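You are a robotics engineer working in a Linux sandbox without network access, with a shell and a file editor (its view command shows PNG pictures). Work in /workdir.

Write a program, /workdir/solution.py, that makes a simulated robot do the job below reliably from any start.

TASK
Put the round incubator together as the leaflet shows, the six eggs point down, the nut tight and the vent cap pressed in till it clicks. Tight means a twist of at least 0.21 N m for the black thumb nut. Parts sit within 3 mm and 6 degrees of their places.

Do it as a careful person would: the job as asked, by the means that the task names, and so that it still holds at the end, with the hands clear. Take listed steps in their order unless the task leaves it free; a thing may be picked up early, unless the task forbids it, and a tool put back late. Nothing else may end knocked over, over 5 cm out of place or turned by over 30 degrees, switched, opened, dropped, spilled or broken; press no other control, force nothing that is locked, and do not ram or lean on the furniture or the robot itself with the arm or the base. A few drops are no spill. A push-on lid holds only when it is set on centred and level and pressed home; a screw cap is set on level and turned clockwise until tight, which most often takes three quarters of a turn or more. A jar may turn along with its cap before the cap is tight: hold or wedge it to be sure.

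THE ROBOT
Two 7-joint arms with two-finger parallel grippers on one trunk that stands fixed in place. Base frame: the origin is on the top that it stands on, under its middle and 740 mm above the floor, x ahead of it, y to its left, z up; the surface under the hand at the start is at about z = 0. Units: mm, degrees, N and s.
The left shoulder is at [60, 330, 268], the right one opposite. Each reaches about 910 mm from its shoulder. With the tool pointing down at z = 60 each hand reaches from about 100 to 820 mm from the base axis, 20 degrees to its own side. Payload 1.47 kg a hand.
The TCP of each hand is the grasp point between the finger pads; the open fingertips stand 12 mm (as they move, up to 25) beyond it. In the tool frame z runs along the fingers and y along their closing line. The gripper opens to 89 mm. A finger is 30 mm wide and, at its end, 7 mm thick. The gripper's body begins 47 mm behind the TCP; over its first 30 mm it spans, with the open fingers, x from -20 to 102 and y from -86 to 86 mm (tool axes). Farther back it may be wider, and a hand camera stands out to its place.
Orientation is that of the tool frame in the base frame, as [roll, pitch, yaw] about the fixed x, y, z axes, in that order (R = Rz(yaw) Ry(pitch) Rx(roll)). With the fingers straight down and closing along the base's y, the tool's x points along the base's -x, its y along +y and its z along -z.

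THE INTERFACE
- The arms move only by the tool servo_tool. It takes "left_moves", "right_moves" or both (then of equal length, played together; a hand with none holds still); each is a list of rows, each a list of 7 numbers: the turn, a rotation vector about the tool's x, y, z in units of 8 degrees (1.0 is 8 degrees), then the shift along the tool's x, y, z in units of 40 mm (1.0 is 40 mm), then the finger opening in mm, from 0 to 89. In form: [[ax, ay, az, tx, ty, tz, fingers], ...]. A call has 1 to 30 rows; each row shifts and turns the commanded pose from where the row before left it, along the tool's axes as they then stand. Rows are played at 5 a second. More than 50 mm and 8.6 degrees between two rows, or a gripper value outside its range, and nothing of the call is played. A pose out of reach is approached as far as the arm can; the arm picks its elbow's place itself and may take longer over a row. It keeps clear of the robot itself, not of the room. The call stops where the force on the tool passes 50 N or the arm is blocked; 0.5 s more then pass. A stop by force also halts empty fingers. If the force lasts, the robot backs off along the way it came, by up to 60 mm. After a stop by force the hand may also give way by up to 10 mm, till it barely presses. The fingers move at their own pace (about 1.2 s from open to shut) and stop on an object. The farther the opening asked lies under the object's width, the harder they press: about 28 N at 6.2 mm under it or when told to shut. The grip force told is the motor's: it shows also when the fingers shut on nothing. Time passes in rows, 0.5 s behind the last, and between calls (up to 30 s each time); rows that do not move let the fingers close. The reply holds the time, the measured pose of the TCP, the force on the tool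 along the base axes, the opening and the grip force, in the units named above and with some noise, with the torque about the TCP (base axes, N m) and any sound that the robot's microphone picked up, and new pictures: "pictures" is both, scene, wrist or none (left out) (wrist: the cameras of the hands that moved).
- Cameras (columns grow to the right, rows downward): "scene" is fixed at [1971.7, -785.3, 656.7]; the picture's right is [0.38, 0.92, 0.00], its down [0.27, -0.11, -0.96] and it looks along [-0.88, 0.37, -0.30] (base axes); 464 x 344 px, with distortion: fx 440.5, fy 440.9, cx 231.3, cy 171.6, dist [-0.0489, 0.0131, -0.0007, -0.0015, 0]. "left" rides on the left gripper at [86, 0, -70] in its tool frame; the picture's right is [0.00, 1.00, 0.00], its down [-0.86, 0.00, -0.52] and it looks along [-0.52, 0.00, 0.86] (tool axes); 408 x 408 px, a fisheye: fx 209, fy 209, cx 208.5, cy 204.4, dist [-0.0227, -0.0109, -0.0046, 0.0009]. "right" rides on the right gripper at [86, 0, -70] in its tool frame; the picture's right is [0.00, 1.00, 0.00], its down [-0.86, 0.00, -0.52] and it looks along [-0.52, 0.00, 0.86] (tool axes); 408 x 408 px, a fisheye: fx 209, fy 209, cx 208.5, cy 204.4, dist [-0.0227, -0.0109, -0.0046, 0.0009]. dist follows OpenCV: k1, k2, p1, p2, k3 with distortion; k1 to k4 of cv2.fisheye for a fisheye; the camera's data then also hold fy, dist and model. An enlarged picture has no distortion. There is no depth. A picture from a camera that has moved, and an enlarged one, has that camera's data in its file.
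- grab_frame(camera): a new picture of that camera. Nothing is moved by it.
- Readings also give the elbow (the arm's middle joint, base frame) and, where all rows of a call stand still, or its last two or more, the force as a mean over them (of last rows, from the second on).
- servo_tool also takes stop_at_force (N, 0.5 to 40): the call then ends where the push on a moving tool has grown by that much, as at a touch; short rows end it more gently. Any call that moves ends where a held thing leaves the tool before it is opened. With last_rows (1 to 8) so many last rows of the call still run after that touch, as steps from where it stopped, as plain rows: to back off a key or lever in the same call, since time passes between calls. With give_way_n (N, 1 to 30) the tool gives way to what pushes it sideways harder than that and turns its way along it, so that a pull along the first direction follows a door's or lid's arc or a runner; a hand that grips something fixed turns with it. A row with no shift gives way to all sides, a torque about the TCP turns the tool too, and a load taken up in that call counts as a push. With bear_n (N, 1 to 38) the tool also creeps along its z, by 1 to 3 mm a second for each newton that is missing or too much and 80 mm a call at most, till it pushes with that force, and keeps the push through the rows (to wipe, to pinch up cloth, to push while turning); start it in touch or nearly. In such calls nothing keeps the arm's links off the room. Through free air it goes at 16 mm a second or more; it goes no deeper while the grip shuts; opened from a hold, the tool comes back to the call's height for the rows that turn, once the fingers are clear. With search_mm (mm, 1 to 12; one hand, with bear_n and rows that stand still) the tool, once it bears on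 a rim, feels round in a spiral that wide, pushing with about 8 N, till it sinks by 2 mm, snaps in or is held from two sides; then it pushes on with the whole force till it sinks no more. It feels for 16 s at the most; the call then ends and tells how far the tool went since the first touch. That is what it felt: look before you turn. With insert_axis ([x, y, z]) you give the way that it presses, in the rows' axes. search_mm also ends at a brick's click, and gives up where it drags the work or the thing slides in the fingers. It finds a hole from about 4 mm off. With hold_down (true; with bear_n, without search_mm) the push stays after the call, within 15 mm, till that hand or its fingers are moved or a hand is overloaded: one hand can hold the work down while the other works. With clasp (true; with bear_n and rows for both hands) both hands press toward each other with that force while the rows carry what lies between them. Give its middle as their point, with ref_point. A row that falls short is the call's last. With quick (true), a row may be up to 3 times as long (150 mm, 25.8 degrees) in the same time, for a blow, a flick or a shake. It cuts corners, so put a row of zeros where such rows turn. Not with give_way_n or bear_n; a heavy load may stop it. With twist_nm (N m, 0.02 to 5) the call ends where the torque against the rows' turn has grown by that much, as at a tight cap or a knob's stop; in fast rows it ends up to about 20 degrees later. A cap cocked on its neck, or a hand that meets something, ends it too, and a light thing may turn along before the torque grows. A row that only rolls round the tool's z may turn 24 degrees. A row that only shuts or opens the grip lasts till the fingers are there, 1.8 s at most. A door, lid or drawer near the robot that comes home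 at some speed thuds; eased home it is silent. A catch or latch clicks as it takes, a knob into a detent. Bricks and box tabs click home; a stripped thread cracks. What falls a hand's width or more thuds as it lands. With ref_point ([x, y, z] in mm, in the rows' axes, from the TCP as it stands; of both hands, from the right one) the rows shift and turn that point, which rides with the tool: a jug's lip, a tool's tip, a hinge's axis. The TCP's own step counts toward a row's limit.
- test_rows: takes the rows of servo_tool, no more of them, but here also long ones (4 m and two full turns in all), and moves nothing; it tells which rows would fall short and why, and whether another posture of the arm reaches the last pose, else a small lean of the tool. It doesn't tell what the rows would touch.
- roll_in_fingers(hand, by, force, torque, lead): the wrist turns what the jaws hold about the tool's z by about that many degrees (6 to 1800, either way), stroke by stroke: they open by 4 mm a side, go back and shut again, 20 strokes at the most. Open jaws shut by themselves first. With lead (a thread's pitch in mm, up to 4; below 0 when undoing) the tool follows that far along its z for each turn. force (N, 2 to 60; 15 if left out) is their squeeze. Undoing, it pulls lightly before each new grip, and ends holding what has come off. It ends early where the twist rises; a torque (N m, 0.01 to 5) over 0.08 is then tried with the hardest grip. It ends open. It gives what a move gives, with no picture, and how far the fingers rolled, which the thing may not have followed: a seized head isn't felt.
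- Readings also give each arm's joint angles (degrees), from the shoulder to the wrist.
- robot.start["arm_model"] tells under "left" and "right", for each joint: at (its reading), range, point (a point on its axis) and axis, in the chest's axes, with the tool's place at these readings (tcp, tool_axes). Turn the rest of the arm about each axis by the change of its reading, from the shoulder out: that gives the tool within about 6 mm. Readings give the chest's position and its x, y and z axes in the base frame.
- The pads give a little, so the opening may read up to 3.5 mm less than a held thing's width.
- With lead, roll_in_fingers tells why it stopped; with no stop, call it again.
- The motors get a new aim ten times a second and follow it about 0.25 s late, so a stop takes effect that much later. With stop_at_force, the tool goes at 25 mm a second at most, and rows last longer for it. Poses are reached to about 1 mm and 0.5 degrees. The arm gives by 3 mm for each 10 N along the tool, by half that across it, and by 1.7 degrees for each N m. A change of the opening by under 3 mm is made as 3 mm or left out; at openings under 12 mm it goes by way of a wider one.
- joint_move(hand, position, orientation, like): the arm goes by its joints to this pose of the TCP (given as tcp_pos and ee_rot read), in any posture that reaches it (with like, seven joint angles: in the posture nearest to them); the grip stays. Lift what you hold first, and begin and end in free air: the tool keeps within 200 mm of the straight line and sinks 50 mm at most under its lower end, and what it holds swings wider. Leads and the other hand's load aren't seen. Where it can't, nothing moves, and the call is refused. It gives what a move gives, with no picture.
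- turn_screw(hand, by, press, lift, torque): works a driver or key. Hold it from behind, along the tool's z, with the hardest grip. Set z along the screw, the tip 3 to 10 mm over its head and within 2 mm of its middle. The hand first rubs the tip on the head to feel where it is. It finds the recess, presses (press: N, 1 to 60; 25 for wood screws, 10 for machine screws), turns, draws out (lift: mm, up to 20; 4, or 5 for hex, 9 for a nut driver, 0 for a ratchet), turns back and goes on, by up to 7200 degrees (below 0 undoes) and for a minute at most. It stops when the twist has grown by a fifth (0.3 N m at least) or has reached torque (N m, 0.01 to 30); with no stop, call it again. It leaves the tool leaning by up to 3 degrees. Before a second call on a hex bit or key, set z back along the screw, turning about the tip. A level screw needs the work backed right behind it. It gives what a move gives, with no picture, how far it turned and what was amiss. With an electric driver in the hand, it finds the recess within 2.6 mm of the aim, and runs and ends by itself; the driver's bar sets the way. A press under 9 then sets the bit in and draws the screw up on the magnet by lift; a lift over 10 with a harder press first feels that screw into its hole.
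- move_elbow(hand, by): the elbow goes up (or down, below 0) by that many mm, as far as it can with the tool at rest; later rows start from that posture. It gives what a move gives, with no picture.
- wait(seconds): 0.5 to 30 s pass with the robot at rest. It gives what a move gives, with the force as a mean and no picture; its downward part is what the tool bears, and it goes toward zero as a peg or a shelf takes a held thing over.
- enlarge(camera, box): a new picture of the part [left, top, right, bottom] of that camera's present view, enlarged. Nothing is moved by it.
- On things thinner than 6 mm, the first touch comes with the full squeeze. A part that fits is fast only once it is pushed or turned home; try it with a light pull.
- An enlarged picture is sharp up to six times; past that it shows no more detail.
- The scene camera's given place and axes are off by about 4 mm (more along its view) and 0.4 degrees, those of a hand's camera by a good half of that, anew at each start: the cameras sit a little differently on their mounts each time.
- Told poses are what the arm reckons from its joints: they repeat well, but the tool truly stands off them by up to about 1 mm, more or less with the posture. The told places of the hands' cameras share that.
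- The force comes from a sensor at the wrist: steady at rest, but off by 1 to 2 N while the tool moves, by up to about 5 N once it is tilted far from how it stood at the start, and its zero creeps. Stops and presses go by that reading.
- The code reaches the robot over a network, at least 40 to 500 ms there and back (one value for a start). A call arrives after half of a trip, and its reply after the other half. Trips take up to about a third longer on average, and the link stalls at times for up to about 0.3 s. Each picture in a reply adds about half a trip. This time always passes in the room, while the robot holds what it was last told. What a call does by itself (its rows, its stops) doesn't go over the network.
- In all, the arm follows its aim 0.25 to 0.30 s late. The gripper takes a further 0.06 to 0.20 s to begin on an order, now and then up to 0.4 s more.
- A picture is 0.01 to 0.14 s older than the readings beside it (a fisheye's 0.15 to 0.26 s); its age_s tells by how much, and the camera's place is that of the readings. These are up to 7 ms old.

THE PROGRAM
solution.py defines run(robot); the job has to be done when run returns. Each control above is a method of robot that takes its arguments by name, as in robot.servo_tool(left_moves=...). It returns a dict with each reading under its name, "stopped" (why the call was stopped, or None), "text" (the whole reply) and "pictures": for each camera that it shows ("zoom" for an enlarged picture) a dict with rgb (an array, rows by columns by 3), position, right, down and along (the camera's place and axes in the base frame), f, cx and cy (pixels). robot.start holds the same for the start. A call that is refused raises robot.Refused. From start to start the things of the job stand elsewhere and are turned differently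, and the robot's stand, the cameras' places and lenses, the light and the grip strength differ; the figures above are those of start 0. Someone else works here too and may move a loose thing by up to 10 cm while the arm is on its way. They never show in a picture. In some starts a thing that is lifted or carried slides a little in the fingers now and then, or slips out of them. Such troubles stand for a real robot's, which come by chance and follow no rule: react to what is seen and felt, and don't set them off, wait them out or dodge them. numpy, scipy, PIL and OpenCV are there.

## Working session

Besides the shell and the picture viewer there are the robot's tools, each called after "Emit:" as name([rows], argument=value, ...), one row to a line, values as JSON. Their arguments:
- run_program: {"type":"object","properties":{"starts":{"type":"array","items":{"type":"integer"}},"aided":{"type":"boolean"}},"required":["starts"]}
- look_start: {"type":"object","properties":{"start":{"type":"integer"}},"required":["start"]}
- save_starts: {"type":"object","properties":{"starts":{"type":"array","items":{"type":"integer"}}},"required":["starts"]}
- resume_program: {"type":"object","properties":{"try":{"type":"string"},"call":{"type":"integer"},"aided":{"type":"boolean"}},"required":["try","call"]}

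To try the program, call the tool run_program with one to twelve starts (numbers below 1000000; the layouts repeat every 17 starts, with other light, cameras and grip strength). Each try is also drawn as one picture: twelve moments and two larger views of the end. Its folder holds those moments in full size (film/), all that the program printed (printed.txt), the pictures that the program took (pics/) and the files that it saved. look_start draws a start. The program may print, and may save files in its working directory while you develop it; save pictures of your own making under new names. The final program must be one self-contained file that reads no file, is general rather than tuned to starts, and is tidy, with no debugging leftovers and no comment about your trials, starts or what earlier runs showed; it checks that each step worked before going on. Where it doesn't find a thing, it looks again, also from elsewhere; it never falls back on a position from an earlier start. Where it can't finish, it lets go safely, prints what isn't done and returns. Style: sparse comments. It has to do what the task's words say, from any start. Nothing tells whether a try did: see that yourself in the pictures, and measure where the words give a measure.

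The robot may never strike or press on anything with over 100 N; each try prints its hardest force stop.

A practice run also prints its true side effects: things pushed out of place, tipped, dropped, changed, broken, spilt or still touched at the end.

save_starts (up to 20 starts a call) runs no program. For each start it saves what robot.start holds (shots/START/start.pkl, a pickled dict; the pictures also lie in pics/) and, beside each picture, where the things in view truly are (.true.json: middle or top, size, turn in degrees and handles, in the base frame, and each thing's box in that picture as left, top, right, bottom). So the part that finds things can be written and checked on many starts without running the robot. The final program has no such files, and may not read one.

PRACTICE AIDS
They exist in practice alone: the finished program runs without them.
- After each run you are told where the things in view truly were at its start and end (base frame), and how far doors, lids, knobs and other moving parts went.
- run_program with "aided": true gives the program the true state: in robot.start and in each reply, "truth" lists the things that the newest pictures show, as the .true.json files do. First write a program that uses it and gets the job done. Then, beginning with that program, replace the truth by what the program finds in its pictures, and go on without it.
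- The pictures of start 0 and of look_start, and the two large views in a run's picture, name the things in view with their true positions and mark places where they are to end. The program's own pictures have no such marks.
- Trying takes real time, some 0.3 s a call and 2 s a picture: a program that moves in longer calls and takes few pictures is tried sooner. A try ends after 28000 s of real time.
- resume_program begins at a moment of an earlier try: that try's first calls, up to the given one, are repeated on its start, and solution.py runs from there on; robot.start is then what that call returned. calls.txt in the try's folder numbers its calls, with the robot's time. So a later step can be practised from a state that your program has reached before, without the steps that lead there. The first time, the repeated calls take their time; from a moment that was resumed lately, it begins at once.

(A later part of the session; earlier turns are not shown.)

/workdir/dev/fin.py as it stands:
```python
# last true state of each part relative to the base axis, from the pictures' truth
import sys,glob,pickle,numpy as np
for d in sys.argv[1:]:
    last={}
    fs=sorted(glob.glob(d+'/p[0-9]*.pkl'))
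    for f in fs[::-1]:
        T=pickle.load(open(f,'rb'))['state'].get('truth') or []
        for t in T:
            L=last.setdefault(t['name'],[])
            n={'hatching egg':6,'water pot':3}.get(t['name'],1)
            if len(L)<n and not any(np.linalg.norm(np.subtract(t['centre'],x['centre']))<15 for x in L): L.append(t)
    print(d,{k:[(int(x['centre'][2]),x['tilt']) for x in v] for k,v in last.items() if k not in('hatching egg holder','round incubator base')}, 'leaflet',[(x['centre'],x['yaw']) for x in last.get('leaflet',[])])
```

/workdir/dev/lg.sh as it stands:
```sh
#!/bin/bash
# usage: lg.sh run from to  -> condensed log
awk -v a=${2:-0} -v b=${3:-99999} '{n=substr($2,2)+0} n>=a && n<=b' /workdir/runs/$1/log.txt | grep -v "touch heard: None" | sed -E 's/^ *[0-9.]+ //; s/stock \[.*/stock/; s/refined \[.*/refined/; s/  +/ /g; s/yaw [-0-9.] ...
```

```bash
cd /workdir; for d in runs/068_*; do echo "== $d"; dev/lg.sh $(basename $d) | grep -E "DROP|!!|relay|PUSH|STAND|find_again egg|END" | cut -c1-150; done; python dev/fin.py runs/068_*
```

```text
== runs/068_start320
#157 DROP egg at [389.32 -16.81 98.22] r 62.350193332731514 base [431.74 -62.5 ]
#158 !! mount dropped the egg on purpose
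#189 find_again egg [394.6 -16.2 46.6] tilt 15.4 
#302 DROP egg at [ 400.24 -113.56 98.76] r 61.78749383842904 base [433.37 -61.4 ]
#303 !! mount dropped the egg on purpose
#334 find_again egg [ 412.5 -115.8 46.5] tilt 8.7 
#387 DROP egg at [450.31 -3.55 98.13] r 62.02638606875647 base [432.9 -63.08]
#388 !! mount dropped the egg on purpose
#419 find_again egg [460.1 -10.3 45.9] tilt 6.8 
#456 PLAN egg left [ 42. 211.9 0. ] tilt 0.0 lean 42 heading -135 -> [200. 260. 0.] tilt 0.0 relay
#515 END real 1563
== runs/068_start321
#202 DROP egg at [391.96 253.29 94.13] r 85.0000000000001 base [466.22 211.94]
#203 !! mount dropped the egg on purpose
#236 find_again egg [398.1 244.9 47.5] tilt 22.2 
#266 DROP egg at [471.17 290.73 98.09] r 78.43560255785646 base [466.51 212.44]
#267 !! mount dropped the egg on purpose
#298 find_again egg [460.3 308. 55.5] tilt 33.6 
#367 !! no plan [('egg', array([465.6 , 293.72, 78.41]))]
#419 !! no plan [('egg', array([465.67, 293.75, 78.27]))]
#471 !! no plan [('egg', array([465.59, 293.7 , 78.48]))]
#523 !! no plan [('egg', array([465.6 , 293.77, 78.5 ]))]
#577 END real 1659
== runs/068_start326
#79 !! mount the left hand did not get through: stopped in row 6 (left hand): the held thing left the tool
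#215 DROP egg at [372.3 90.35 100.13] r 71.87440958434728 base [427.91 44.82]
#216 !! mount dropped the egg on purpose
#249 find_again egg [360. 73.4 50.7] tilt 33.2 
#279 DROP egg at [467.1 91.08 98.13] r 60.40571108685249 base [429.85 43.52]
#280 !! mount dropped the egg on purpose
#311 find_again egg [460.8 95.5 45.8] tilt 5.1 
#385 DROP egg at [441.56 -27.86 104.13] r 72.32890089929053 base [429.69 43.49]
#386 !! mount dropped the egg on purpose
#417 find_again egg [430.5 -36.6 48.5] tilt 11.3 
#470 END real 1426
== runs/068_start330
#74 !! take the carousel is not where it was expected
#185 !! take the egg is not where it was expected
#203 find_again egg [ 386.3 -154.2 55. ] tilt 180.0 
#261 DROP egg at [306.2 2.64 88.13] r 85.00000000000003 base [379.71 45.32]
#262 !! mount dropped the egg on purpose
#293 find_again egg [296.9 -8.9 58.6] tilt 43.4 
#348 DROP egg at [384.78 123.61 98.13] r 78.3815521882407 base [379.45 45.41]
#349 !! mount dropped the egg on purpose
#382 find_again egg [381.6 134.8 50.4] tilt 17.0 
#419 PLAN egg right [ 386.3 -154.2 55. ] tilt 180.0 lean 53 heading -30 -> [ 443.8 -153.7 21.1] tilt 90.0 relay
#436 PLAN egg left [ 443.9 -153.4 21.1] tilt 90.0 lean 50 heading -30 -> [ 440. -140. 0.] tilt 0.0 relay
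#459 PLAN egg right [ 433.6 -172.2 16.9] tilt 81.5 lean 36 heading -27 -> [ 440. -140. 0.] tilt 0.0 relay
#479 PLAN egg right [ 434.6 -173.6 17.1] tilt 81.9 lean 36 heading -27 -> [ 440. -140. 0.] tilt 0.0 relay
#507 DROP egg at [454. 86.96 102.13] r 85.0000000000001 base [380.47 44.32]
#508 !! mount dropped the egg on purpose
#539 find_again egg [455.6 85. 50.2] tilt 6.8 
#592 END real 1705
runs/068_start320 {'water pot': [(13, 0), (13, 0), (13, 0)], 'egg carousel': [(59, 0)], 'hatching egg': [(73, 0), (73, 0), (73, 0), (73, 0), (73, 0), (73, 0)], 'clear dome': [(48, 0)], 'black thumb nut': [(85, 0)], 'vent cap': [(13, 0)], 'leaflet': [(133, 0)]} leaflet [([430.0, -319.0, 133.0], -180.0)]
runs/068_start321 {'water pot': [(13, 0), (13, 0), (13, 0)], 'egg carousel': [(59, 0)], 'hatching egg': [(73, 0), (73, 0), (74, 5), (73, 0), (73, 0), (79, 34)], 'clear dome': [(48, 0)], 'black thumb nut': [(85, 0)], 'vent cap': [(13, 0)], 'leaflet': [(133, 0)]} leaflet [([390.0, -307.0, 133.0], -178.0)]
runs/068_start326 {'water pot': [(13, 0), (13, 0), (13, 0)], 'egg carousel': [(59, 0)], 'hatching egg': [(73, 0), (73, 0), (73, 0), (73, 0), (73, 0), (73, 0)], 'clear dome': [(48, 0)], 'black thumb nut': [(85, 0)], 'vent cap': [(13, 0)], 'leaflet': [(133, 0)]} leaflet [([405.0, -305.0, 133.0], -178.0)]
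runs/068_start330 {'water pot': [(13, 0), (13, 0), (13, 0)], 'egg carousel': [(59, 0)], 'hatching egg': [(73, 0), (73, 0), (73, 0), (73, 0), (73, 0), (73, 0)], 'clear dome': [(48, 0)], 'black thumb nut': [(85, 0)], 'vent cap': [(13, 0)], 'leaflet': [(133, 0)]} leaflet [([400.0, -332.0, 133.0], 180.0)]
```

```bash
cd /workdir; ls; wc -l src/*.py; cat dev/build.sh; ls runs | tail -20
```

```text
dev
pics
runs
shots
solution.py
src
src_bak1
src_bak2
src_bak3
src_bak4
src_bak5
src_bak6
src_bak7
src_bak8
start0
   130 src/10_geometry.py
   229 src/20_shapes.py
    80 src/30_world.py
   164 src/40_pictures.py
   164 src/45_fitting.py
   236 src/50_finding.py
   114 src/60_rig.py
   285 src/70_planning.py
   231 src/80_bench.py
   588 src/90_job.py
  2221 total
#!/bin/bash
# usage: build.sh [extra files]  -> solution.py
cd /workdir; cat src/[1-9]*.py "$@" > solution.py
063_start310
063_start319
064_start319
065_start222
065_start223
065_start224
065_start225
065_start226
065_start227
066_start227
067_start195
067_start197
067_start228
067_start230
067_start234
067_start236
068_start320
068_start321
068_start326
068_start330
```

```bash
cd /workdir; cat src/10_geometry.py src/20_shapes.py src/30_world.py
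```

```text
"""Puts the round incubator together: pots, carousel, thumb nut, eggs, dome and vent cap.

Poses are 4 x 4 matrices in the base frame; lengths are in mm and angles in degrees.
"""
from contextlib import contextmanager, suppress
from copy import copy
from dataclasses import dataclass, field
from itertools import product

import cv2
import numpy as np
from scipy.ndimage import maximum_filter1d
from scipy.sparse import coo_matrix
from scipy.sparse.csgraph import dijkstra
from scipy.spatial import KDTree
from scipy.spatial.transform import Rotation, Slerp

HANDS = ("left", "right")


class Trouble(Exception):
    """A step did not work out."""


class Missing(Trouble):
    """A hand did not find a thing in its place."""

    def __init__(self, hand, thing):
        super().__init__(f"the {thing.name} is not where it was expected")
        self.hand, self.thing = hand, thing


# ---------------------------------------------------------------- geometry

def pose(rotation=np.eye(3), position=(0, 0, 0)):
    matrix = np.eye(4)
    matrix[:3, :3], matrix[:3, 3] = rotation, position
    return matrix


def shift(x=0.0, y=0.0, z=0.0):
    return pose(position=(x, y, z))


def turn(x=0.0, y=0.0, z=0.0):
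    return pose(cv2.Rodrigues(np.radians([x, y, z]))[0])


def upward(poses, distance):
    return poses + np.multiply.outer(distance, shift(z=1) - np.eye(4))


def backward(poses, distance):
    return poses @ shift(z=-distance)


def levelled(matrix):
    return shift(*matrix[:2, 3]) @ turn(z=bearing(matrix[:, 0]))


def inverse(matrix):
    return pose(matrix[:3, :3].T, -matrix[:3, :3].T @ matrix[:3, 3])


def apply(matrix, points):
    return np.asarray(points, float) @ np.swapaxes(matrix[..., :3, :3], -1, -2) + (
        matrix[:3, 3] if matrix.ndim == 2 else matrix[:, None, :3, 3])


def rotation_vector(matrix):
    return Rotation.from_matrix(matrix[:3, :3]).as_rotvec(degrees=True)


def nudged(matrix, change):
    """The pose shifted by change[:3] and turned about its own origin by change[3:], along the base axes."""
    return pose(turn(*change[3:6])[:3, :3] @ matrix[:3, :3], matrix[:3, 3] + change[:3])


def between(start, end, share):
    change = np.r_[end[:3, 3] - start[:3, 3], rotation_vector(end @ inverse(start))]
    return nudged(start, share * change)


def spaced(waypoints, stride, twirl=8.0):
    """The poses after the first along straight lines through the waypoints, at most so many mm and degrees apart."""
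    path = []
    for start, end in zip(waypoints, waypoints[1:]):
        count = int(max(norm(end[:3, 3] - start[:3, 3]) / stride, norm(rotation_vector(inverse(start) @ end)) / twirl)) + 1
        path += [between(start, end, (i + 1) / count) for i in range(count)]
    return path


def heading_of(tool):
    return bearing(-tool[:3, 1]) - 90


def pointing_down(heading, lean=0.0):
    """Tool orientation with the camera's side towards heading, leaning so that this side rises."""
    return turn(z=heading) @ turn(x=180) @ turn(y=lean)


def polar(radius, angle, z=0.0):
    radius, angle, z = np.broadcast_arrays(radius, np.radians(angle), z)
    return np.stack([radius * np.cos(angle), radius * np.sin(angle), z], -1).astype(float)


def bearing(vector):
    return np.degrees(np.arctan2(vector[1], vector[0]))


def wrapped(angle, period=360):
    return (angle + period / 2) % period - period / 2


def tilt_of(matrix):
    return np.degrees(np.arccos(np.clip(matrix[2, 2], -1, 1)))


def norm(vector):
    return np.linalg.norm(vector, axis=-1)


def differ(a, b, distance, angle):
    return norm(a[:3, 3] - b[:3, 3]) > distance or norm(rotation_vector(inverse(a) @ b)) > angle


def gap(a, b):
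    """Horizontal distance between two poses."""
    return norm(a[:2, 3] - b[:2, 3])


# ---------------------------------------------------------------- the parts

@dataclass
class Kind:
    colour: str
    outline: list                   # (radius, height) of the coloured body of revolution
    rims: list                      # (radius, height, x, y) of sharp circles, seen from below only at height 0
    solids: list                    # (x, y, inner radius, outer radius, bottom, top, rounding)
    width: float = 0                # where it is gripped
    opening: float = 0
    squeeze: float = 6
    tips: tuple = (0, 0)            # height of the fingertips on it in an upright and in a leaning grasp
    lead: float = 8                 # how far over its seat it meets its guide
    sag: float = 14                 # room that is left under it in case it slides in the fingers
    turns: int = 0                  # how many of its turns look alike; 0 for all
    lies: tuple = ()                # the tilts at which it can lie on its side

    @property
    def middle(self):
        heights = [z for _, z in self.outline] or [0]
        return np.array([0, 0, (min(heights) + max(heights)) / 2])

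    @property
    def radius(self):
        return max((r for r, _ in self.outline), default=0)

    @property
    def extent(self):
        return max(solid[3] for solid in self.solids)

    @property
    def release(self):
        return (self.width + self.opening) / 2

    def resting(self, turned, x=0.0, y=0.0):
        """The pose in which it rests on the table, turned as given and with its middle over a place."""
        tilt = np.radians(tilt_of(turned) if self.lies else 0)
        height = max(r * np.sin(tilt) + (self.middle[2] - z) * np.cos(tilt) for r, z in self.outline + [(0, 0)])
        return pose(turned[:3, :3], (x, y, height)) @ shift(*-self.middle)


RINGS = [polar(52, a)[:2] for a in (0, 120, 240)]
CUPS = [polar(58, a)[:2] for a in range(0, 360, 60)]
WELLS = list(product((-66, 0, 66), (-33, 33)))
EGG = [(20.94 * np.sin(t) * (1 + 0.13 * np.cos(t)), max(0, 26.3 + 28.7 * np.cos(t))) for t in np.linspace(0.05, 2.83, 19)]

KINDS = {
    "base": Kind("teal", [(100.3, 0), (100.3, 56)],
                 [(95.85, 54.4, 0, 0), (18.8, 41.2, 0, 0)] + [(26.15, 21.5, *c) for c in RINGS],
                 [(0, 0, 0, 100, 0, 14, 0), (0, 0, 89, 100, 0, 48, 0), (0, 0, 95, 100, 0, 56, 0),
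                  (0, 0, 0, 19, 0, 42, 0), (0, 0, 0, 7, 0, 70, 0), (0, 0, 0, 3, 70, 92, 0)]
                 + [(*c, 22, 26, 0, 21.5, 0) for c in RINGS] + [(102, y, 0, 16, 0, 46, 0) for y in (-24, 0, 24)],
                 turns=3),
    "pot": Kind("blue", [(19.4, 0), (21.08, 1.2), (21.08, 25)], [(21.08, 25, 0, 0), (18, 25, 0, 0)],
                [(0, 0, 0, 21, 0, 25, 0)], width=42, opening=60, tips=(11, 4), lies=(90,)),
    "carousel": Kind("orange", [(85.1, 0), (85.1, 4)],
                     [(15.2, 34, 0, 0)] + [(r, 26, *c) for c in CUPS for r in (21.1, 25.8)],
                     [(0, 0, 0, 85, 0, 4, 0), (0, 0, 0, 15, 0, 34, 0)]
                     + [(*c, 20, 25.7, 20, 26, 0) for c in CUPS] + [(*c, 0, 20, 0, 20, 0) for c in CUPS],
                     width=30, opening=37.5, squeeze=7, tips=(18, 18), lead=28, turns=6),
    "nut": Kind("black", [(10.4, 0), (15.3, 7.8), (15.3, 16.5), (13.6, 18)],
                [(3.3, 18, 0, 0), (3.3, 0, 0, 0), (10.4, 0, 0, 0)], [(0, 0, 0, 10.4, 0, 7, 0), (0, 0, 0, 15.6, 7, 18, 0)],
                width=30.4, opening=48, tips=(5, 3), lead=10, lies=(90, 47)),
    "egg": Kind("egg", EGG, [], [(0, 0, 0, 21, 9, 55, 21), (0, 0, 0, 14, 0, 28, 14)],
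                width=41.5, opening=60, tips=(24, 17.2), lead=12, sag=6, lies=(84, 99)),
    "dome": Kind("teal", [(24.1, 75), (24.1, 95)], [(24.1, 95, 0, 0), (17.05, 95, 0, 0), (15.55, 93.5, 0, 0)],
                 [(0, 0, 0, 94.5, 0, 48, 0), (0, 0, 0, 94.5, 5, 75, 35), (0, 0, 15.4, 24, 72, 95, 0)],
                 width=48, opening=66, squeeze=8, tips=(77.5, 77)),
    "cap": Kind("red", [(13.8, 0), (15, 1.5), (20.05, 10), (20.05, 24), (18, 26)], [(20.05, 24, 0, 0)],
                [(0, 0, 0, 15, 0, 10, 0), (0, 0, 0, 20, 10, 26, 0)], width=40, opening=58, tips=(12.5, 6), lies=(90,)),
    "holder": Kind("pale", [], [(r, 26, *c) for c in WELLS for r in (21.1, 25.8)],
                   [(*c, 19, 26, 0, 26, 0) for c in WELLS]),
}
SEATS = {
    "pot": [shift(*c, 13.5) for c in RINGS],
    "carousel": [shift(z=42) @ turn(z=30)],
    "nut": [shift(z=82)],
    "egg": [shift(*polar(58, angle, 46)) for angle in range(30, 360, 60)],
    "dome": [shift(z=48)],
    "cap": [shift(z=135)],
}
GUIDES = {"pot": "base", "carousel": "base", "nut": "carousel", "egg": "carousel", "dome": "carousel", "cap": "dome"}
COUNTS = {"base": 1, "carousel": 1, "dome": 1, "pot": 3, "cap": 1, "egg": 6, "nut": 1}

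# The leaflet's stand, seen from the side as (y, z): the front edge, the board's top and the foot's rear edge.
STAND = np.array([(-96.5, 1.5), (53, 265), (96.5, 1.5)])
STAND_HALF_WIDTH = 210
STAND_OPENING = 56


@dataclass(eq=False)
class Thing:
    name: str
    pose: np.ndarray
    seat: np.ndarray = None                         # its pose in the base's frame, once it is mounted
    refused: list = field(default_factory=list)     # tool poses that did not work where it lies now

    @property
    def kind(self):
        return KINDS[self.name]

    @property
    def middle(self):
        return apply(self.pose, self.kind.middle)

    @property
    def stance(self):
        tilt = tilt_of(self.pose)
        return "upright" if tilt < 30 or not self.kind.lies else "lying" if tilt < 150 else "upside down"

    @property
    def opening(self):
        """How far the fingers open to take it; there is less room inside the base."""
        return self.kind.release if self.propped and self.middle[2] > 40 else self.kind.opening

    @property
    def propped(self):
        """Whether it could not rest like this on the bare table."""
        return (self.pose[2, 3] > self.kind.resting(self.pose)[2, 3] + 3
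                or min(abs(tilt_of(self.pose) - tilt) for tilt in (0, 180, *self.kind.lies)) > 8)


# ---------------------------------------------------------------- the robot

def fingertip(opening):
    """How far the fingertips stand beyond the TCP."""
    return np.sqrt(55 ** 2 - (35.5 - (89 - opening) / 2) ** 2) - 30


def gripper_balls(opening):
    """Balls (x, y, z, radius) that fill the gripper, in the tool frame."""
    tip, half = fingertip(opening), opening / 2
    side = [(x, half + 3.5, tip - z, 3.5) for x in (-12, -4, 4, 12) for z in (3.5, 11, 20, 33)]
    side += [(x, half + 8, tip - z, 5) for x in (-4, 4) for z in (16, 27)]
    side += [(0, half + 13, tip - 44, 14), (0, half + 26, tip - 61, 15), (0, half / 2 + 32, tip / 2 - 76, 16),
             (4, 26, -72, 26), (3, 24, -98, 32), (0, 14, -124, 38)]
    side += [(x, y, -53, 8) for x in (-13, 22) for y in (14, 42)] + [(-50, 12, z, 7) for z in (-76, -103)]
    middle = [(0, 0, -75, 28), (-40, 0, -90, 17), (0, 0, -150, 44), (88, 0, -72, 22), (58, 0, -100, 12)]
    return np.array(side + [(x, -y, z, r) for x, y, z, r in side] + middle, float)


def carried_balls(thing, grasp, sag):
    """Balls that fill a thing that hangs by sag under its place, in the frame of the tool that holds it at grasp."""
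    balls = []
    for x, y, _, outer, bottom, top, rounding in thing.kind.solids:
        radius = max(rounding, min(outer, top - bottom, 12) / 2)
        ring = polar(outer - radius, np.arange(0, 360, max(12, 500 / outer) if outer > radius else 360))
        balls += [(*(p + (x, y, bottom + radius)), radius) for p in ring]
    balls = np.array(balls)
    return np.c_[apply(inverse(thing.pose @ grasp) @ upward(thing.pose, -sag), balls[:, :3]), balls[:, 3]]


MAST = np.array([(0, 0, 0, 48, 0, 46, 0)] + [(x, 0, 0, 32, 40, 112, 0) for x in (15, -30, -75)]
                + [(x, y, 0, 20, 85, 120, 0) for x in (30, 58) for y in (-14, 14)]
                + [(-15 - 0.27 * (z - 100), 0, 0, 24, z - 24, z + 24, 24) for z in range(125, 800, 35)], float)


class Arm:
    """Kinematics of one arm."""

    def __init__(self, model, start):
        chest = pose(np.array(start["chest axes"]).T, start["chest position"])
        self.rest = np.array(model["at"], float)
        self.limits = np.array(model["range"], float)
        self.points = apply(chest, model["point"])
        self.axes = np.array(model["axis"]) @ chest[:3, :3].T
        self.axes /= norm(self.axes)[:, None]
        self.tool = chest @ pose(Rotation.from_matrix(np.array(model["tool_axes"]).T).as_matrix(), model["tcp"])
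        self.shoulder, self.sense = self.points[0], np.sign(self.axes[0, 2])    # the arms are mirror images
        self.column = np.array([(*self.shoulder[:2], 0, 64, 0, 14, 0), (*self.shoulder[:2], 0, 50, 0, 200, 0),
                                (*self.shoulder[:2], 0, 75, 190, 340, 50)])

    def forward(self, joints):
        """The joints' points and axes, and the tool's pose."""
        rotation, offset = np.eye(3), np.zeros(3)
        points, axes = np.empty((7, 3)), np.empty((7, 3))
        for i, angle in enumerate(np.radians(joints - self.rest)):
            points[i], axes[i] = rotation @ self.points[i] + offset, rotation @ self.axes[i]
            rotation = rotation @ cv2.Rodrigues(self.axes[i] * angle)[0]
            offset = points[i] - rotation @ self.points[i]
        return points, axes, pose(rotation, offset) @ self.tool

    def solve(self, target, joints, free=1.0, steps=12):
        """The nearest joint angles that reach the pose, or None."""
        for _ in range(steps):
            points, axes, tool = self.forward(joints)
            twist = cv2.Rodrigues(target[:3, :3] @ tool[:3, :3].T)[0].ravel()
            error = np.r_[target[:3, 3] - tool[:3, 3], 300 * twist]
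            if norm(error) < 0.5:
                inside = (joints > self.limits[:, 0] + 8) & (joints < self.limits[:, 1] - 8)
                return joints if inside.all() and 26 < joints[3] < 171 else None
            jacobian = np.vstack([np.cross(axes, tool[:3, 3] - points).T, 300 * axes.T]) * free
            change = np.degrees(jacobian.T @ np.linalg.solve(jacobian @ jacobian.T + 25 * np.eye(6), error))
            joints = joints + change * min(1, 20 / np.abs(change).max())
        return None

    def posture(self, target, swivel=0.0):
        """Joint angles for the pose with the elbow up, swung aside by swivel."""
        wrist = apply(target, (0, 0, -247)) - self.shoulder
        if norm(wrist) > 730:
            return None
        roll = wrapped(bearing(wrist) - heading_of(target))
        guess = np.array([bearing(wrist) * self.sense - swivel, 20, swivel, 90, 0, 65, roll * self.sense])
        return self.solve(target, guess, np.array([1, 1, 0, 1, 1, 1, 1]), 30)

    def follow(self, joints, path):
        """The joint angles along a finely spaced path, or None."""
        passed = []
        for target in path:
            joints = self.solve(target, joints)
            if joints is None:
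                return None
            passed.append(joints)
        return passed

    def link_balls(self, joints):
        """Balls that fill the links, from the wrist back to the shoulder."""
        points, axes, _ = self.forward(joints)
        shoulder, elbow, wrist, flange = points[[0, 3, 4, 6]]
        up = axes[4] * np.sign(axes[4] @ (elbow - wrist))
        back = axes[6] * np.sign(axes[6] @ (wrist - flange))
        aside = axes * self.sense
        balls = [(*(flange + back * d), 46) for d in (35, 85)] + [(*wrist, 60)]
        balls += [(*(wrist + up * d - aside[5] * out), 44) for d, out in ((0, 58), (55, 62), (110, 58), (160, 36))]
        balls += [(*(wrist + up * d), 50) for d in (180, 240)] + [(*elbow, 85), (*(elbow - aside[3] * 70), 62)]
        balls += [(*(points[2] + (shoulder - points[2]) * s), 65) for s in (0.1, 0.35, 0.6, 0.85)]
        balls += [(*(shoulder + (points[2] - shoulder) * s + aside[1] * out), 62) for s, out in ((0.35, 60), (0, 75))]
        return np.array(balls)

# ---------------------------------------------------------------- the room

def solid_distances(solids, points):
    """Distance of each point from each upright ring with rounded edges."""
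    x, y, inner, outer, bottom, top, rounding = solids.T.astype(np.float32)
    points = points.astype(np.float32)[..., None]
    radial = np.hypot(points[..., 0, :] - x, points[..., 1, :] - y)
    across = np.maximum(radial - outer + rounding, np.where(inner > 0, inner - radial, -np.inf))
    along = np.maximum(points[..., 2, :] - top, bottom - points[..., 2, :]) + rounding
    return np.hypot(np.maximum(across, 0), np.maximum(along, 0)) + np.minimum(np.maximum(across, along), 0) - rounding


def stand_distances(stand, points):
    """Distance of each point from the leaflet's board, its foot and the struts between them."""
    local = apply(inverse(stand), points)
    front, top, rear = STAND
    corners = [(front, top), (front, rear), (front + 0.65 * (top - front), rear)]
    distances = []
    for (a, b), half_width in zip(corners, (STAND_HALF_WIDTH, STAND_HALF_WIDTH, 130)):
        share = np.clip((local[..., 1:] - a) @ (b - a) / norm(b - a) ** 2, 0, 1)
        across = norm(local[..., 1:] - a - share[..., None] * (b - a))
        distances.append(np.hypot(across, np.maximum(np.abs(local[..., 0]) - half_width, 0)))
    return np.min(distances, 0) - 2


def solids_of(thing):
    solids = np.array(thing.kind.solids, float)
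    centres = apply(thing.pose, np.c_[solids[:, :2], solids[:, 4:6].mean(1)])
    half = (solids[:, 5] - solids[:, 4]) / 2
    if tilt_of(thing.pose) > 20:
        half = solids[:, 3] = np.maximum(half, solids[:, 3])
    return np.c_[centres[:, :2], solids[:, 2:4], centres[:, 2] - half, centres[:, 2] + half, solids[:, 6]]


def balls_as_solids(balls):
    x, y, z, radius = balls.T
    return np.c_[x, y, 0 * x, radius, z - radius, z + radius, radius]


def placed(balls, tool):
    """Balls in the tool frame, carried to one pose or to several."""
    centres = apply(np.asarray(tool), balls[:, :3])
    return np.concatenate([centres, np.broadcast_to(balls[:, 3:], centres.shape[:-1] + (1,))], -1)


class Obstacles:
    """What one hand has to keep clear of."""

    def __init__(self, things, stand, fixed, own):
        self.level = np.vstack([fixed] + [solids_of(t) for t in things if tilt_of(t.pose) < 5])
        self.tilted = [(inverse(t.pose), np.array(t.kind.solids)) for t in things if tilt_of(t.pose) >= 5]
        self.stand, self.own = stand, own

    def room(self, balls, own=True, table=True):
        """The free space around each ball."""
        points = balls[..., :3]
        low, high = points.reshape(-1, 3).min(0) - 140, points.reshape(-1, 3).max(0) + 140
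        solids = np.vstack([self.level] + [self.own] * own)
        near = (np.abs(solids[:, :2] - (low + high)[:2] / 2) < (high - low)[:2] / 2 + solids[:, 3:4]).all(1)
        solids = solids[near & (solids[:, 5] > low[2])]
        room = np.minimum(points[..., 0] + 190, 200)
        if table:
            room = np.minimum(room, points[..., 2])
        if len(solids):
            room = np.minimum(room, solid_distances(solids, points).min(-1))
        for frame, shape in self.tilted:
            room = np.minimum(room, solid_distances(shape, apply(frame, points)).min(-1))
        if self.stand is not None:
            room = np.minimum(room, stand_distances(self.stand, points) - 4)
        return room - balls[..., 3]

    def tool_room(self, balls, tools):
        """The free space around the balls of a tool at each of its poses."""
        return self.room(placed(balls, tools)).min(-1)

    def arm_room(self, arm, postures):
        balls = np.array([arm.link_balls(joints) for joints in postures])
        return min(self.room(balls, own=False).min(), self.room(balls[:, :4]).min())
```

```bash
cd /workdir; cat src/40_pictures.py src/45_fitting.py
```

```text
# ---------------------------------------------------------------- pictures

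WOOD = np.array([0.30, -0.31])      # the table's log(red / green) and log(blue / green) in neutral light


@dataclass
class Eye:
    """What has been learnt about one camera."""
    mount: np.ndarray = field(default_factory=lambda: np.zeros(6))
    casts: list = field(default_factory=list)


def ramp(value, none, full):
    return np.clip((value - none) / (full - none), 0, 1)


class Lens:
    """Where a camera stands and how it projects."""

    def __init__(self, data, eye, tool):
        self.data, self.eye, self.tool = data, eye, tool
        self.told = pose(np.array([data["right"], data["down"], data["along"]]).T, data["position"])

    def frame(self, mount=None):
        mount = self.eye.mount if mount is None else mount
        return nudged(self.told, (np.reshape(mount, (2, 3)) @ self.tool[:3, :3].T).ravel())

    def project(self, points, mount=None):
        data = self.data
        x, y, z = np.moveaxis(apply(inverse(self.frame(mount)), points), -1, 0)
        off_axis = np.maximum(np.hypot(x, y), 1e-6)
        angle = np.arctan2(off_axis, z)
        if data.get("model") == "fisheye":
            angle = np.minimum(angle, 1.4)
            radius = angle * np.polyval([*data["dist"][::-1], 1], angle ** 2)
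        else:
            radius = np.tan(np.minimum(angle, 1.2))
            if data.get("dist") is not None:
                radius = radius * np.polyval([*data["dist"][1::-1], 1], np.minimum(radius, 1) ** 2)
        scale = radius / off_axis
        return np.stack([data["cx"] + data["f"] * x * scale, data["cy"] + data.get("fy", data["f"]) * y * scale], -1)

    def scale(self, points):
        """Pixels to the millimetre."""
        return self.data["f"] / norm(points - self.told[:3, 3])


class Picture(Lens):
    def __init__(self, data, eye, tool):
        super().__init__(data, eye, tool)
        rgb = data["rgb"].astype(np.float32)
        self.wide = data.get("dist") is not None
        self.image = cv2.GaussianBlur(rgb, (0, 0), 0.8)
        red, green, blue = cv2.split(np.log(cv2.GaussianBlur(rgb, (0, 0), 1.0 if self.wide else 1.8) + 4))
        self.chroma, self.light = np.dstack([red - green, blue - green]), green
        self.clear = np.ones(green.shape, np.uint8)
        if data.get("model") == "fisheye":
            rows, columns = np.indices(green.shape)
            self.clear[np.hypot(columns - data["cx"], rows - data["cy"]) > 218] = 0
        self.shares, self.slopes = {}, {}
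        self.blockers = ()          # solids that may stand between the camera and what is looked for

    def hide(self, points, margin=0):
        """Marks the picture of a convex body as not to be used."""
        ahead = points[apply(inverse(self.told), points)[:, 2] > 5]
        if len(ahead) > 2:
            hull = cv2.convexHull(np.round(self.project(ahead)).astype(np.int32))
            cv2.fillConvexPoly(self.clear, hull, 0)
            cv2.polylines(self.clear, [hull], True, 0, 1 + 2 * int(margin * self.scale(ahead).mean()))

    def hide_balls(self, balls):
        for ball in balls[norm(balls[:, :3] - self.told[:3, 3]) > balls[:, 3] + 5]:
            self.hide(ball[:3] + ball[3] * SPHERE)

    def hide_gripper(self, tool, opening):
        tip, half = fingertip(opening), opening / 2
        for side in (-1, 1):
            for x, y, z in ((15, 7.5, (0, 22, 45)), (8, 13.5, (11, 25, 45))):
                self.hide(apply(tool, list(product((-x, x), (side * half, side * (half + y)), tip - np.array(z)))), 1.2)
        self.hide_balls(placed(gripper_balls(opening), tool)[gripper_balls(opening)[:, 3] > 6])
        self.hide(apply(tool, list(product((0, 22), np.linspace(-42, 42, 7), (-47, -58, -70)))), 1)

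    def hide_solids(self, solids):
        for x, y, _, radius, bottom, top, _ in solids:
            self.hide(np.vstack([polar(radius, np.arange(0, 360, 30), z) + (x, y, 0) for z in (bottom, top)]))

    def without(self, stand):
        """The same picture with the leaflet's stand hidden."""
        other = copy(self)
        other.clear = self.clear.copy()
        across = np.linspace(-STAND_HALF_WIDTH, STAND_HALF_WIDTH, 7)
        for end, sides in product(STAND[1:], zip(across, across[1:])) if stand else ():
            other.hide(apply(stand.pose, [(x, *yz) for x in sides for yz in np.linspace(STAND[0], end, 5)]), 3)
        return other

    def sample(self, image, pixels):
        rows = pixels.astype(np.float32).reshape((-1,) + pixels.shape[-2:])
        values = cv2.remap(image.astype(np.float32, copy=False), rows, None, cv2.INTER_LINEAR)
        return values.reshape(pixels.shape[:-1] + image.shape[2:])

    def edge_strength(self, pixels, normals, colour=None, spread=1):
        """How sharply the picture, or its share of a colour, changes along the normals; 0 where it is hidden."""
        if (colour, spread) not in self.slopes:
            image = self.image if colour is None else 100 * cv2.GaussianBlur(self.share(colour), (0, 0), 1.2)[..., None]
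            down, right = np.gradient(image, axis=(0, 1))
            slopes = np.dstack([(right * right).sum(2), 2 * (right * down).sum(2), (down * down).sum(2)])
            self.slopes[colour, spread] = cv2.blur(slopes, (spread, spread))
        slopes = self.sample(self.slopes[colour, spread] * self.clear[..., None], pixels)
        x, y = normals[..., 0], normals[..., 1]
        return np.sqrt(np.abs(slopes[..., 0] * x * x + slopes[..., 1] * x * y + slopes[..., 2] * y * y))

    def learn_cast(self):
        """Notes how the table's colour comes out in this camera."""
        pixels = self.project(plane((100, -300), (800, 300), 10, 0))
        chroma = self.sample(self.chroma, pixels)[self.sample(self.clear, pixels) > 0]
        wood = chroma[norm(chroma - WOOD) < 0.2]
        if len(wood) > 400:
            self.eye.casts.append(np.median(wood, 0) - WOOD)

    def share(self, colour):
        """How well each pixel fits a colour, from 0 to 1."""
        if colour not in self.shares:
            u, v = np.moveaxis(self.chroma - (np.median(self.eye.casts, 0) if self.eye.casts else 0), -1, 0)
            wood = ramp(u, 0.11, 0.17) * ramp(v, -0.08, -0.15) * ramp(v, -0.6, -0.5) * ramp(u + v, 0.24, 0.16)
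            lit = self.light[(wood > 0.5) & (self.clear > 0)]
            light = self.light - (np.median(lit) if len(lit) > 500 else 4.5)
            neutral = ramp(np.abs(u), 0.18, 0.1) * ramp(np.abs(v + 0.04), 0.26, 0.18)
            self.shares = {name: share.astype(np.float32) for name, share in {
                "wood": wood,
                "table": wood * ramp(u, 0.19, 0.24),
                "ground": np.maximum(wood, ramp(u, -0.04, -0.1) * ramp(v, -0.25, -0.35) * ramp(v - u, 0, -0.1)),
                "blue": ramp(v - 0.3 * u, 0.1, 0.22) * ramp(u, 0, -0.1) * ramp(v, 0.04, 0.12),
                "teal": ramp(u, -0.16, -0.32) * ramp(v, 0.12, 0.04) * ramp(v - u, 0, 0.12),
                "orange": ramp(v, -0.46, -0.62) * ramp(u, 0.2, 0.3),
                "red": ramp(u + v, 0.16, 0.32) * ramp(u, 0.2, 0.3),
                "egg": ramp(u, -0.04, -0.11) * ramp(u, -0.36, -0.28) * ramp(np.abs(v + 0.02), 0.2, 0.13)
                * ramp(light, -0.35, -0.1),
                "black": ramp(u - v, 0.4, 0.2) * ramp(np.abs(u), 0.25, 0.15) * ramp(v, 0.25, 0.15)
                * ramp(light, 0.25, 0),
                "pale": neutral * ramp(light, -0.5, -0.2),
            }.items()}
        return self.shares[colour]


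SPHERE = np.vstack([polar(np.cos(e), np.arange(0, 360, 45), np.sin(e)) for e in np.linspace(-1.2, 1.2, 5)])


def plane(low, high, step, z):
    x, y = np.meshgrid(np.arange(low[0], high[0], step), np.arange(low[1], high[1], step), indexing="ij")
    return np.dstack([x, y, np.full(x.shape, z)]).astype(float)


def disc(radius):
    size = np.arange(-np.ceil(radius), np.ceil(radius) + 1)
    return ramp(np.hypot(*np.meshgrid(size, size)), radius + 0.5, radius - 0.5).astype(np.float32)


def band(inner, outer):
    kernel = disc(outer)
    if inner > 0:
        kernel -= np.pad(disc(inner), (len(kernel) - len(disc(inner))) // 2)
    return kernel / kernel.sum()



# ---------------------------------------------------------------- fitting shapes to edges

SLACK = 0.6         # how far the views from different postures of an arm disagree


def polygon(radius, z):
    """The corners of a round part's section."""
    return polar(radius, np.linspace(0, 360, 32 if radius > 50 else 24, endpoint=False), z)


def rim_marks(radius, z, x, y):
    corners = polygon(radius, z) + (x, y, 0)
    sides, count = np.roll(corners, -1, 0) - corners, 1 + int(radius / 20)
    return np.vstack([np.c_[corners + sides * (i + 0.5) / count, sides] for i in range(count)])


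def silhouette(kind, camera, count):
    """Points around a body as it is seen from the camera's place, with their tangents."""
    body = np.vstack([polygon(*section) for section in kind.outline])
    along, *across = np.linalg.svd([kind.middle - camera])[2]
    flat = (body - camera) @ np.transpose(across) / ((body - camera) @ along)[:, None]
    corners = cv2.convexHull((1000 * flat).astype(np.float32), returnPoints=False).ravel()
    corners = np.r_[corners, corners[0]]
    way = np.r_[0, np.cumsum(norm(np.diff(flat[corners], axis=0)))]
    points, ahead, behind = (
        np.transpose([np.interp((np.arange(count) + lead) / count * way[-1] % way[-1], way, axis)
                      for axis in body[corners].T]) for lead in (0, 0.3, -0.3))
    rays = (points - camera) / norm(points - camera)[:, None]
    return np.c_[points, ahead - behind - rays * ((ahead - behind) * rays).sum(1, keepdims=True)]


def stand_marks(camera):
    """The edges of the leaflet's stand that its board does not hide from the camera's place."""
    marks, (front, top, _) = stand_points(15)[1], STAND
    board = inverse(shift(0, *front) @ turn(x=bearing(top - front)))
    points, camera = apply(board, marks[:, :3]), apply(board, camera)
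    if camera[2] < 0:
        return marks[norm(points[:, 1:]) > 1]
    x, y, _ = (points + (camera - points) * points[:, 2:] / (points[:, 2:] - camera[2])).T
    return marks[(points[:, 2] > -1) | (np.abs(x) > STAND_HALF_WIDTH) | (y > norm(top - front))]


def marks_of(thing, picture):
    """The edges that a thing should show in a picture: rows of a point and its tangent, in the thing's frame."""
    camera = apply(inverse(thing.pose), picture.told[:3, 3])
    if thing.name == "stand":
        return stand_marks(camera)
    kind = thing.kind
    marks = [silhouette(kind, camera, 64 if kind.radius < 50 else 120)] if kind.outline else []
    marks += [rim_marks(*rim) for rim in kind.rims if (camera[2] > rim[1]) == (rim[1] > 0)]
    marks = np.vstack(marks + [np.empty((0, 6))])
    rays = (camera - marks[:, :3]) / norm(camera - marks[:, :3])[:, None]
    along = marks[:, None, :3] + rays[:, None] * np.cumsum(np.linspace(2.5, 7, 22))[:, None]
    seen = np.ones(len(marks), bool)
    if thing.name in ("cap", "nut"):
        seen &= solid_distances(np.array(kind.solids), marks[:, :3]).min(1) < 0.7
    if kind.turns:
        seen &= solid_distances(np.array(kind.solids), along).min((1, 2)) > -1
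    if len(picture.blockers):
        seen &= solid_distances(picture.blockers, apply(thing.pose, along)).min((1, 2)) > 0.5
    return marks[seen] if seen.any() else marks[:1]


def drawn(marks, poses, lens):
    """Where marks fall in a picture, and their normals there."""
    pixels = lens.project(apply(poses, marks[:, :3]))
    tangents = lens.project(apply(poses, marks[:, :3] + 0.01 * marks[:, 3:])) - pixels
    return pixels, tangents[..., ::-1] * (1, -1) / np.maximum(norm(tangents), 1e-9)[..., None]


def around(start, reach, step, turns=(0,), axes=np.eye(4)):
    """Poses shifted about in the plane of the first two axes, and turned about the third."""
    span = step * np.arange(-(reach // step), reach // step + 1)
    shifts = np.array(list(product(span, span))) @ axes[:3, :2].T
    poses = np.repeat([nudged(start, np.r_[0, 0, 0, angle * axes[:3, 2]]) for angle in turns], len(shifts), 0)
    poses[:, :3, 3] += np.tile(shifts, (len(turns), 1))
    return poses


def search(thing, pictures, reach, step, turns=(0,), axes=np.eye(4), colour=None):
    """Gives a thing the pose around its present one that lies best on the pictures' edges."""
    poses, score = around(thing.pose, reach, step, turns, axes), 0
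    for picture in pictures:
        spread = 1 + 2 * int(step * picture.scale(thing.middle) / 2)
        strength = picture.edge_strength(*drawn(marks_of(thing, picture), poses, picture), colour, spread)
        score = score + (strength / (strength + 10)).mean(1)
    thing.pose = poses[np.argmax(score)]


def nearest_edges(picture, pixels, normals, reach, colour):
    """How far along each normal the edge lies, and whether there is one."""
    offsets = np.arange(-np.ceil(reach) - 1, np.ceil(reach) + 1.1, 0.5)
    along = pixels[:, None] + normals[:, None] * offsets[:, None]
    profile = cv2.GaussianBlur(picture.edge_strength(along, normals[:, None], colour), (5, 1), 1.2)
    before, here, after = profile[:, :-2], profile[:, 1:-1], profile[:, 2:]
    peaks = here * (here >= before) * (here > after) * np.exp(-(offsets[1:-1] / reach) ** 2)
    best = np.arange(len(pixels)), np.argmax(peaks, 1)
    fine = 0.25 * (before - after)[best] / np.minimum((before - 2 * here + after)[best], -1e-6)
    clear = picture.sample(picture.clear, along).min(1) > 0.5
    return offsets[1:-1][best[1]] + fine, clear & (peaks[best] > 0) & (here[best] > 3), clear


def freedoms(x=0.0, y=0.0, z=0.0, roll=0.0, pitch=0.0, yaw=0.0, axes=np.eye(4), pivot=(0, 0, 0)):
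    """The ways in which a pose may change, each as large as is usual; the pivot is given from its origin."""
    sizes = np.diag([x, y, z, roll, pitch, yaw])
    changes = sizes[sizes.any(1)] @ np.kron(np.eye(2), axes[:3, :3].T)
    changes[:, :3] += np.cross(pivot, np.radians(changes[:, 3:]))
    return changes


def tumbling(thing, shifted, tilted):
    """The freedoms of a thing that may lie any way."""
    return freedoms(shifted, shifted, shifted, tilted, tilted, 3 * bool(thing.kind.turns), thing.pose,
                    thing.middle - thing.pose[:3, 3])


def fit(thing, pictures, freedom, reaches=(2.5, 1.5, 1.0, 0.7), colour=None, calibrate=False):
    """Moves a thing, and with calibrate the camera on its mount, onto the edges; gives the share that it meets."""
    mounting = freedoms(2.5, 2.5, 2.5, 0.3, 0.3, 0.3)
    start, count = thing.pose, len(freedom)
    # Close views from different postures of the arm may each be off by a little.
    loose = [picture for picture in pictures if not picture.wide and len(pictures) > 1 and not calibrate]
    values = np.zeros(count + 6 * calibrate + 2 * len(loose))
    if calibrate:
        values[count:] = pictures[0].eye.mount / np.diag(mounting)

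    def slack(picture, values):
        if picture not in loose:
            return 0
        return SLACK * picture.scale(start[:3, 3]) * values[count:].reshape(-1, 2)[loose.index(picture)]

    def misses(values):
        moved = nudged(start, values[:count] @ freedom)
        mount = values[count:] @ mounting if calibrate else None
        return np.concatenate([((picture.project(apply(moved, points), mount) + slack(picture, values) - edges) * normals).sum(1)
                               for picture, points, edges, normals in matches])

    for reach in reaches:
        matches, widths, expected = [], [], 0
        for picture in pictures:
            marks = marks_of(thing, picture)
            pixels, normals = drawn(marks, thing.pose, picture)
            pixels += slack(picture, values)
            width = max(1.5, reach * picture.scale(thing.pose[:3, 3]))
            offsets, found, clear = nearest_edges(picture, pixels, normals, width, colour)
            if found.any():
                matches.append((picture, marks[found, :3], (pixels + normals * offsets[:, None])[found], normals[found]))
                widths += [width] * found.sum()
            expected += clear.sum()
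        if len(widths) < 12:
            return 0.0
        widths, miss = np.array(widths), misses(values)
        slopes = np.transpose([(misses(values + 0.01 * unit) - miss) / 0.01 for unit in np.eye(len(values))])
        change = np.zeros(len(values))
        for _ in range(8):
            weights = 0.3 / (0.15 + (0.3 * widths) ** 2 * (0.3 + ((miss + slopes @ change) / (0.3 * widths)) ** 2))
            change = -np.linalg.solve(slopes.T * weights @ slopes + np.eye(len(values)), slopes.T * weights @ miss + values)
        values = values + change
        thing.pose = nudged(start, values[:count] @ freedom)
        if calibrate:
            pictures[0].eye.mount = values[count:] @ mounting
    return float(np.exp(-(misses(values) / (0.6 * widths)) ** 2).sum() / max(expected, 30))
```

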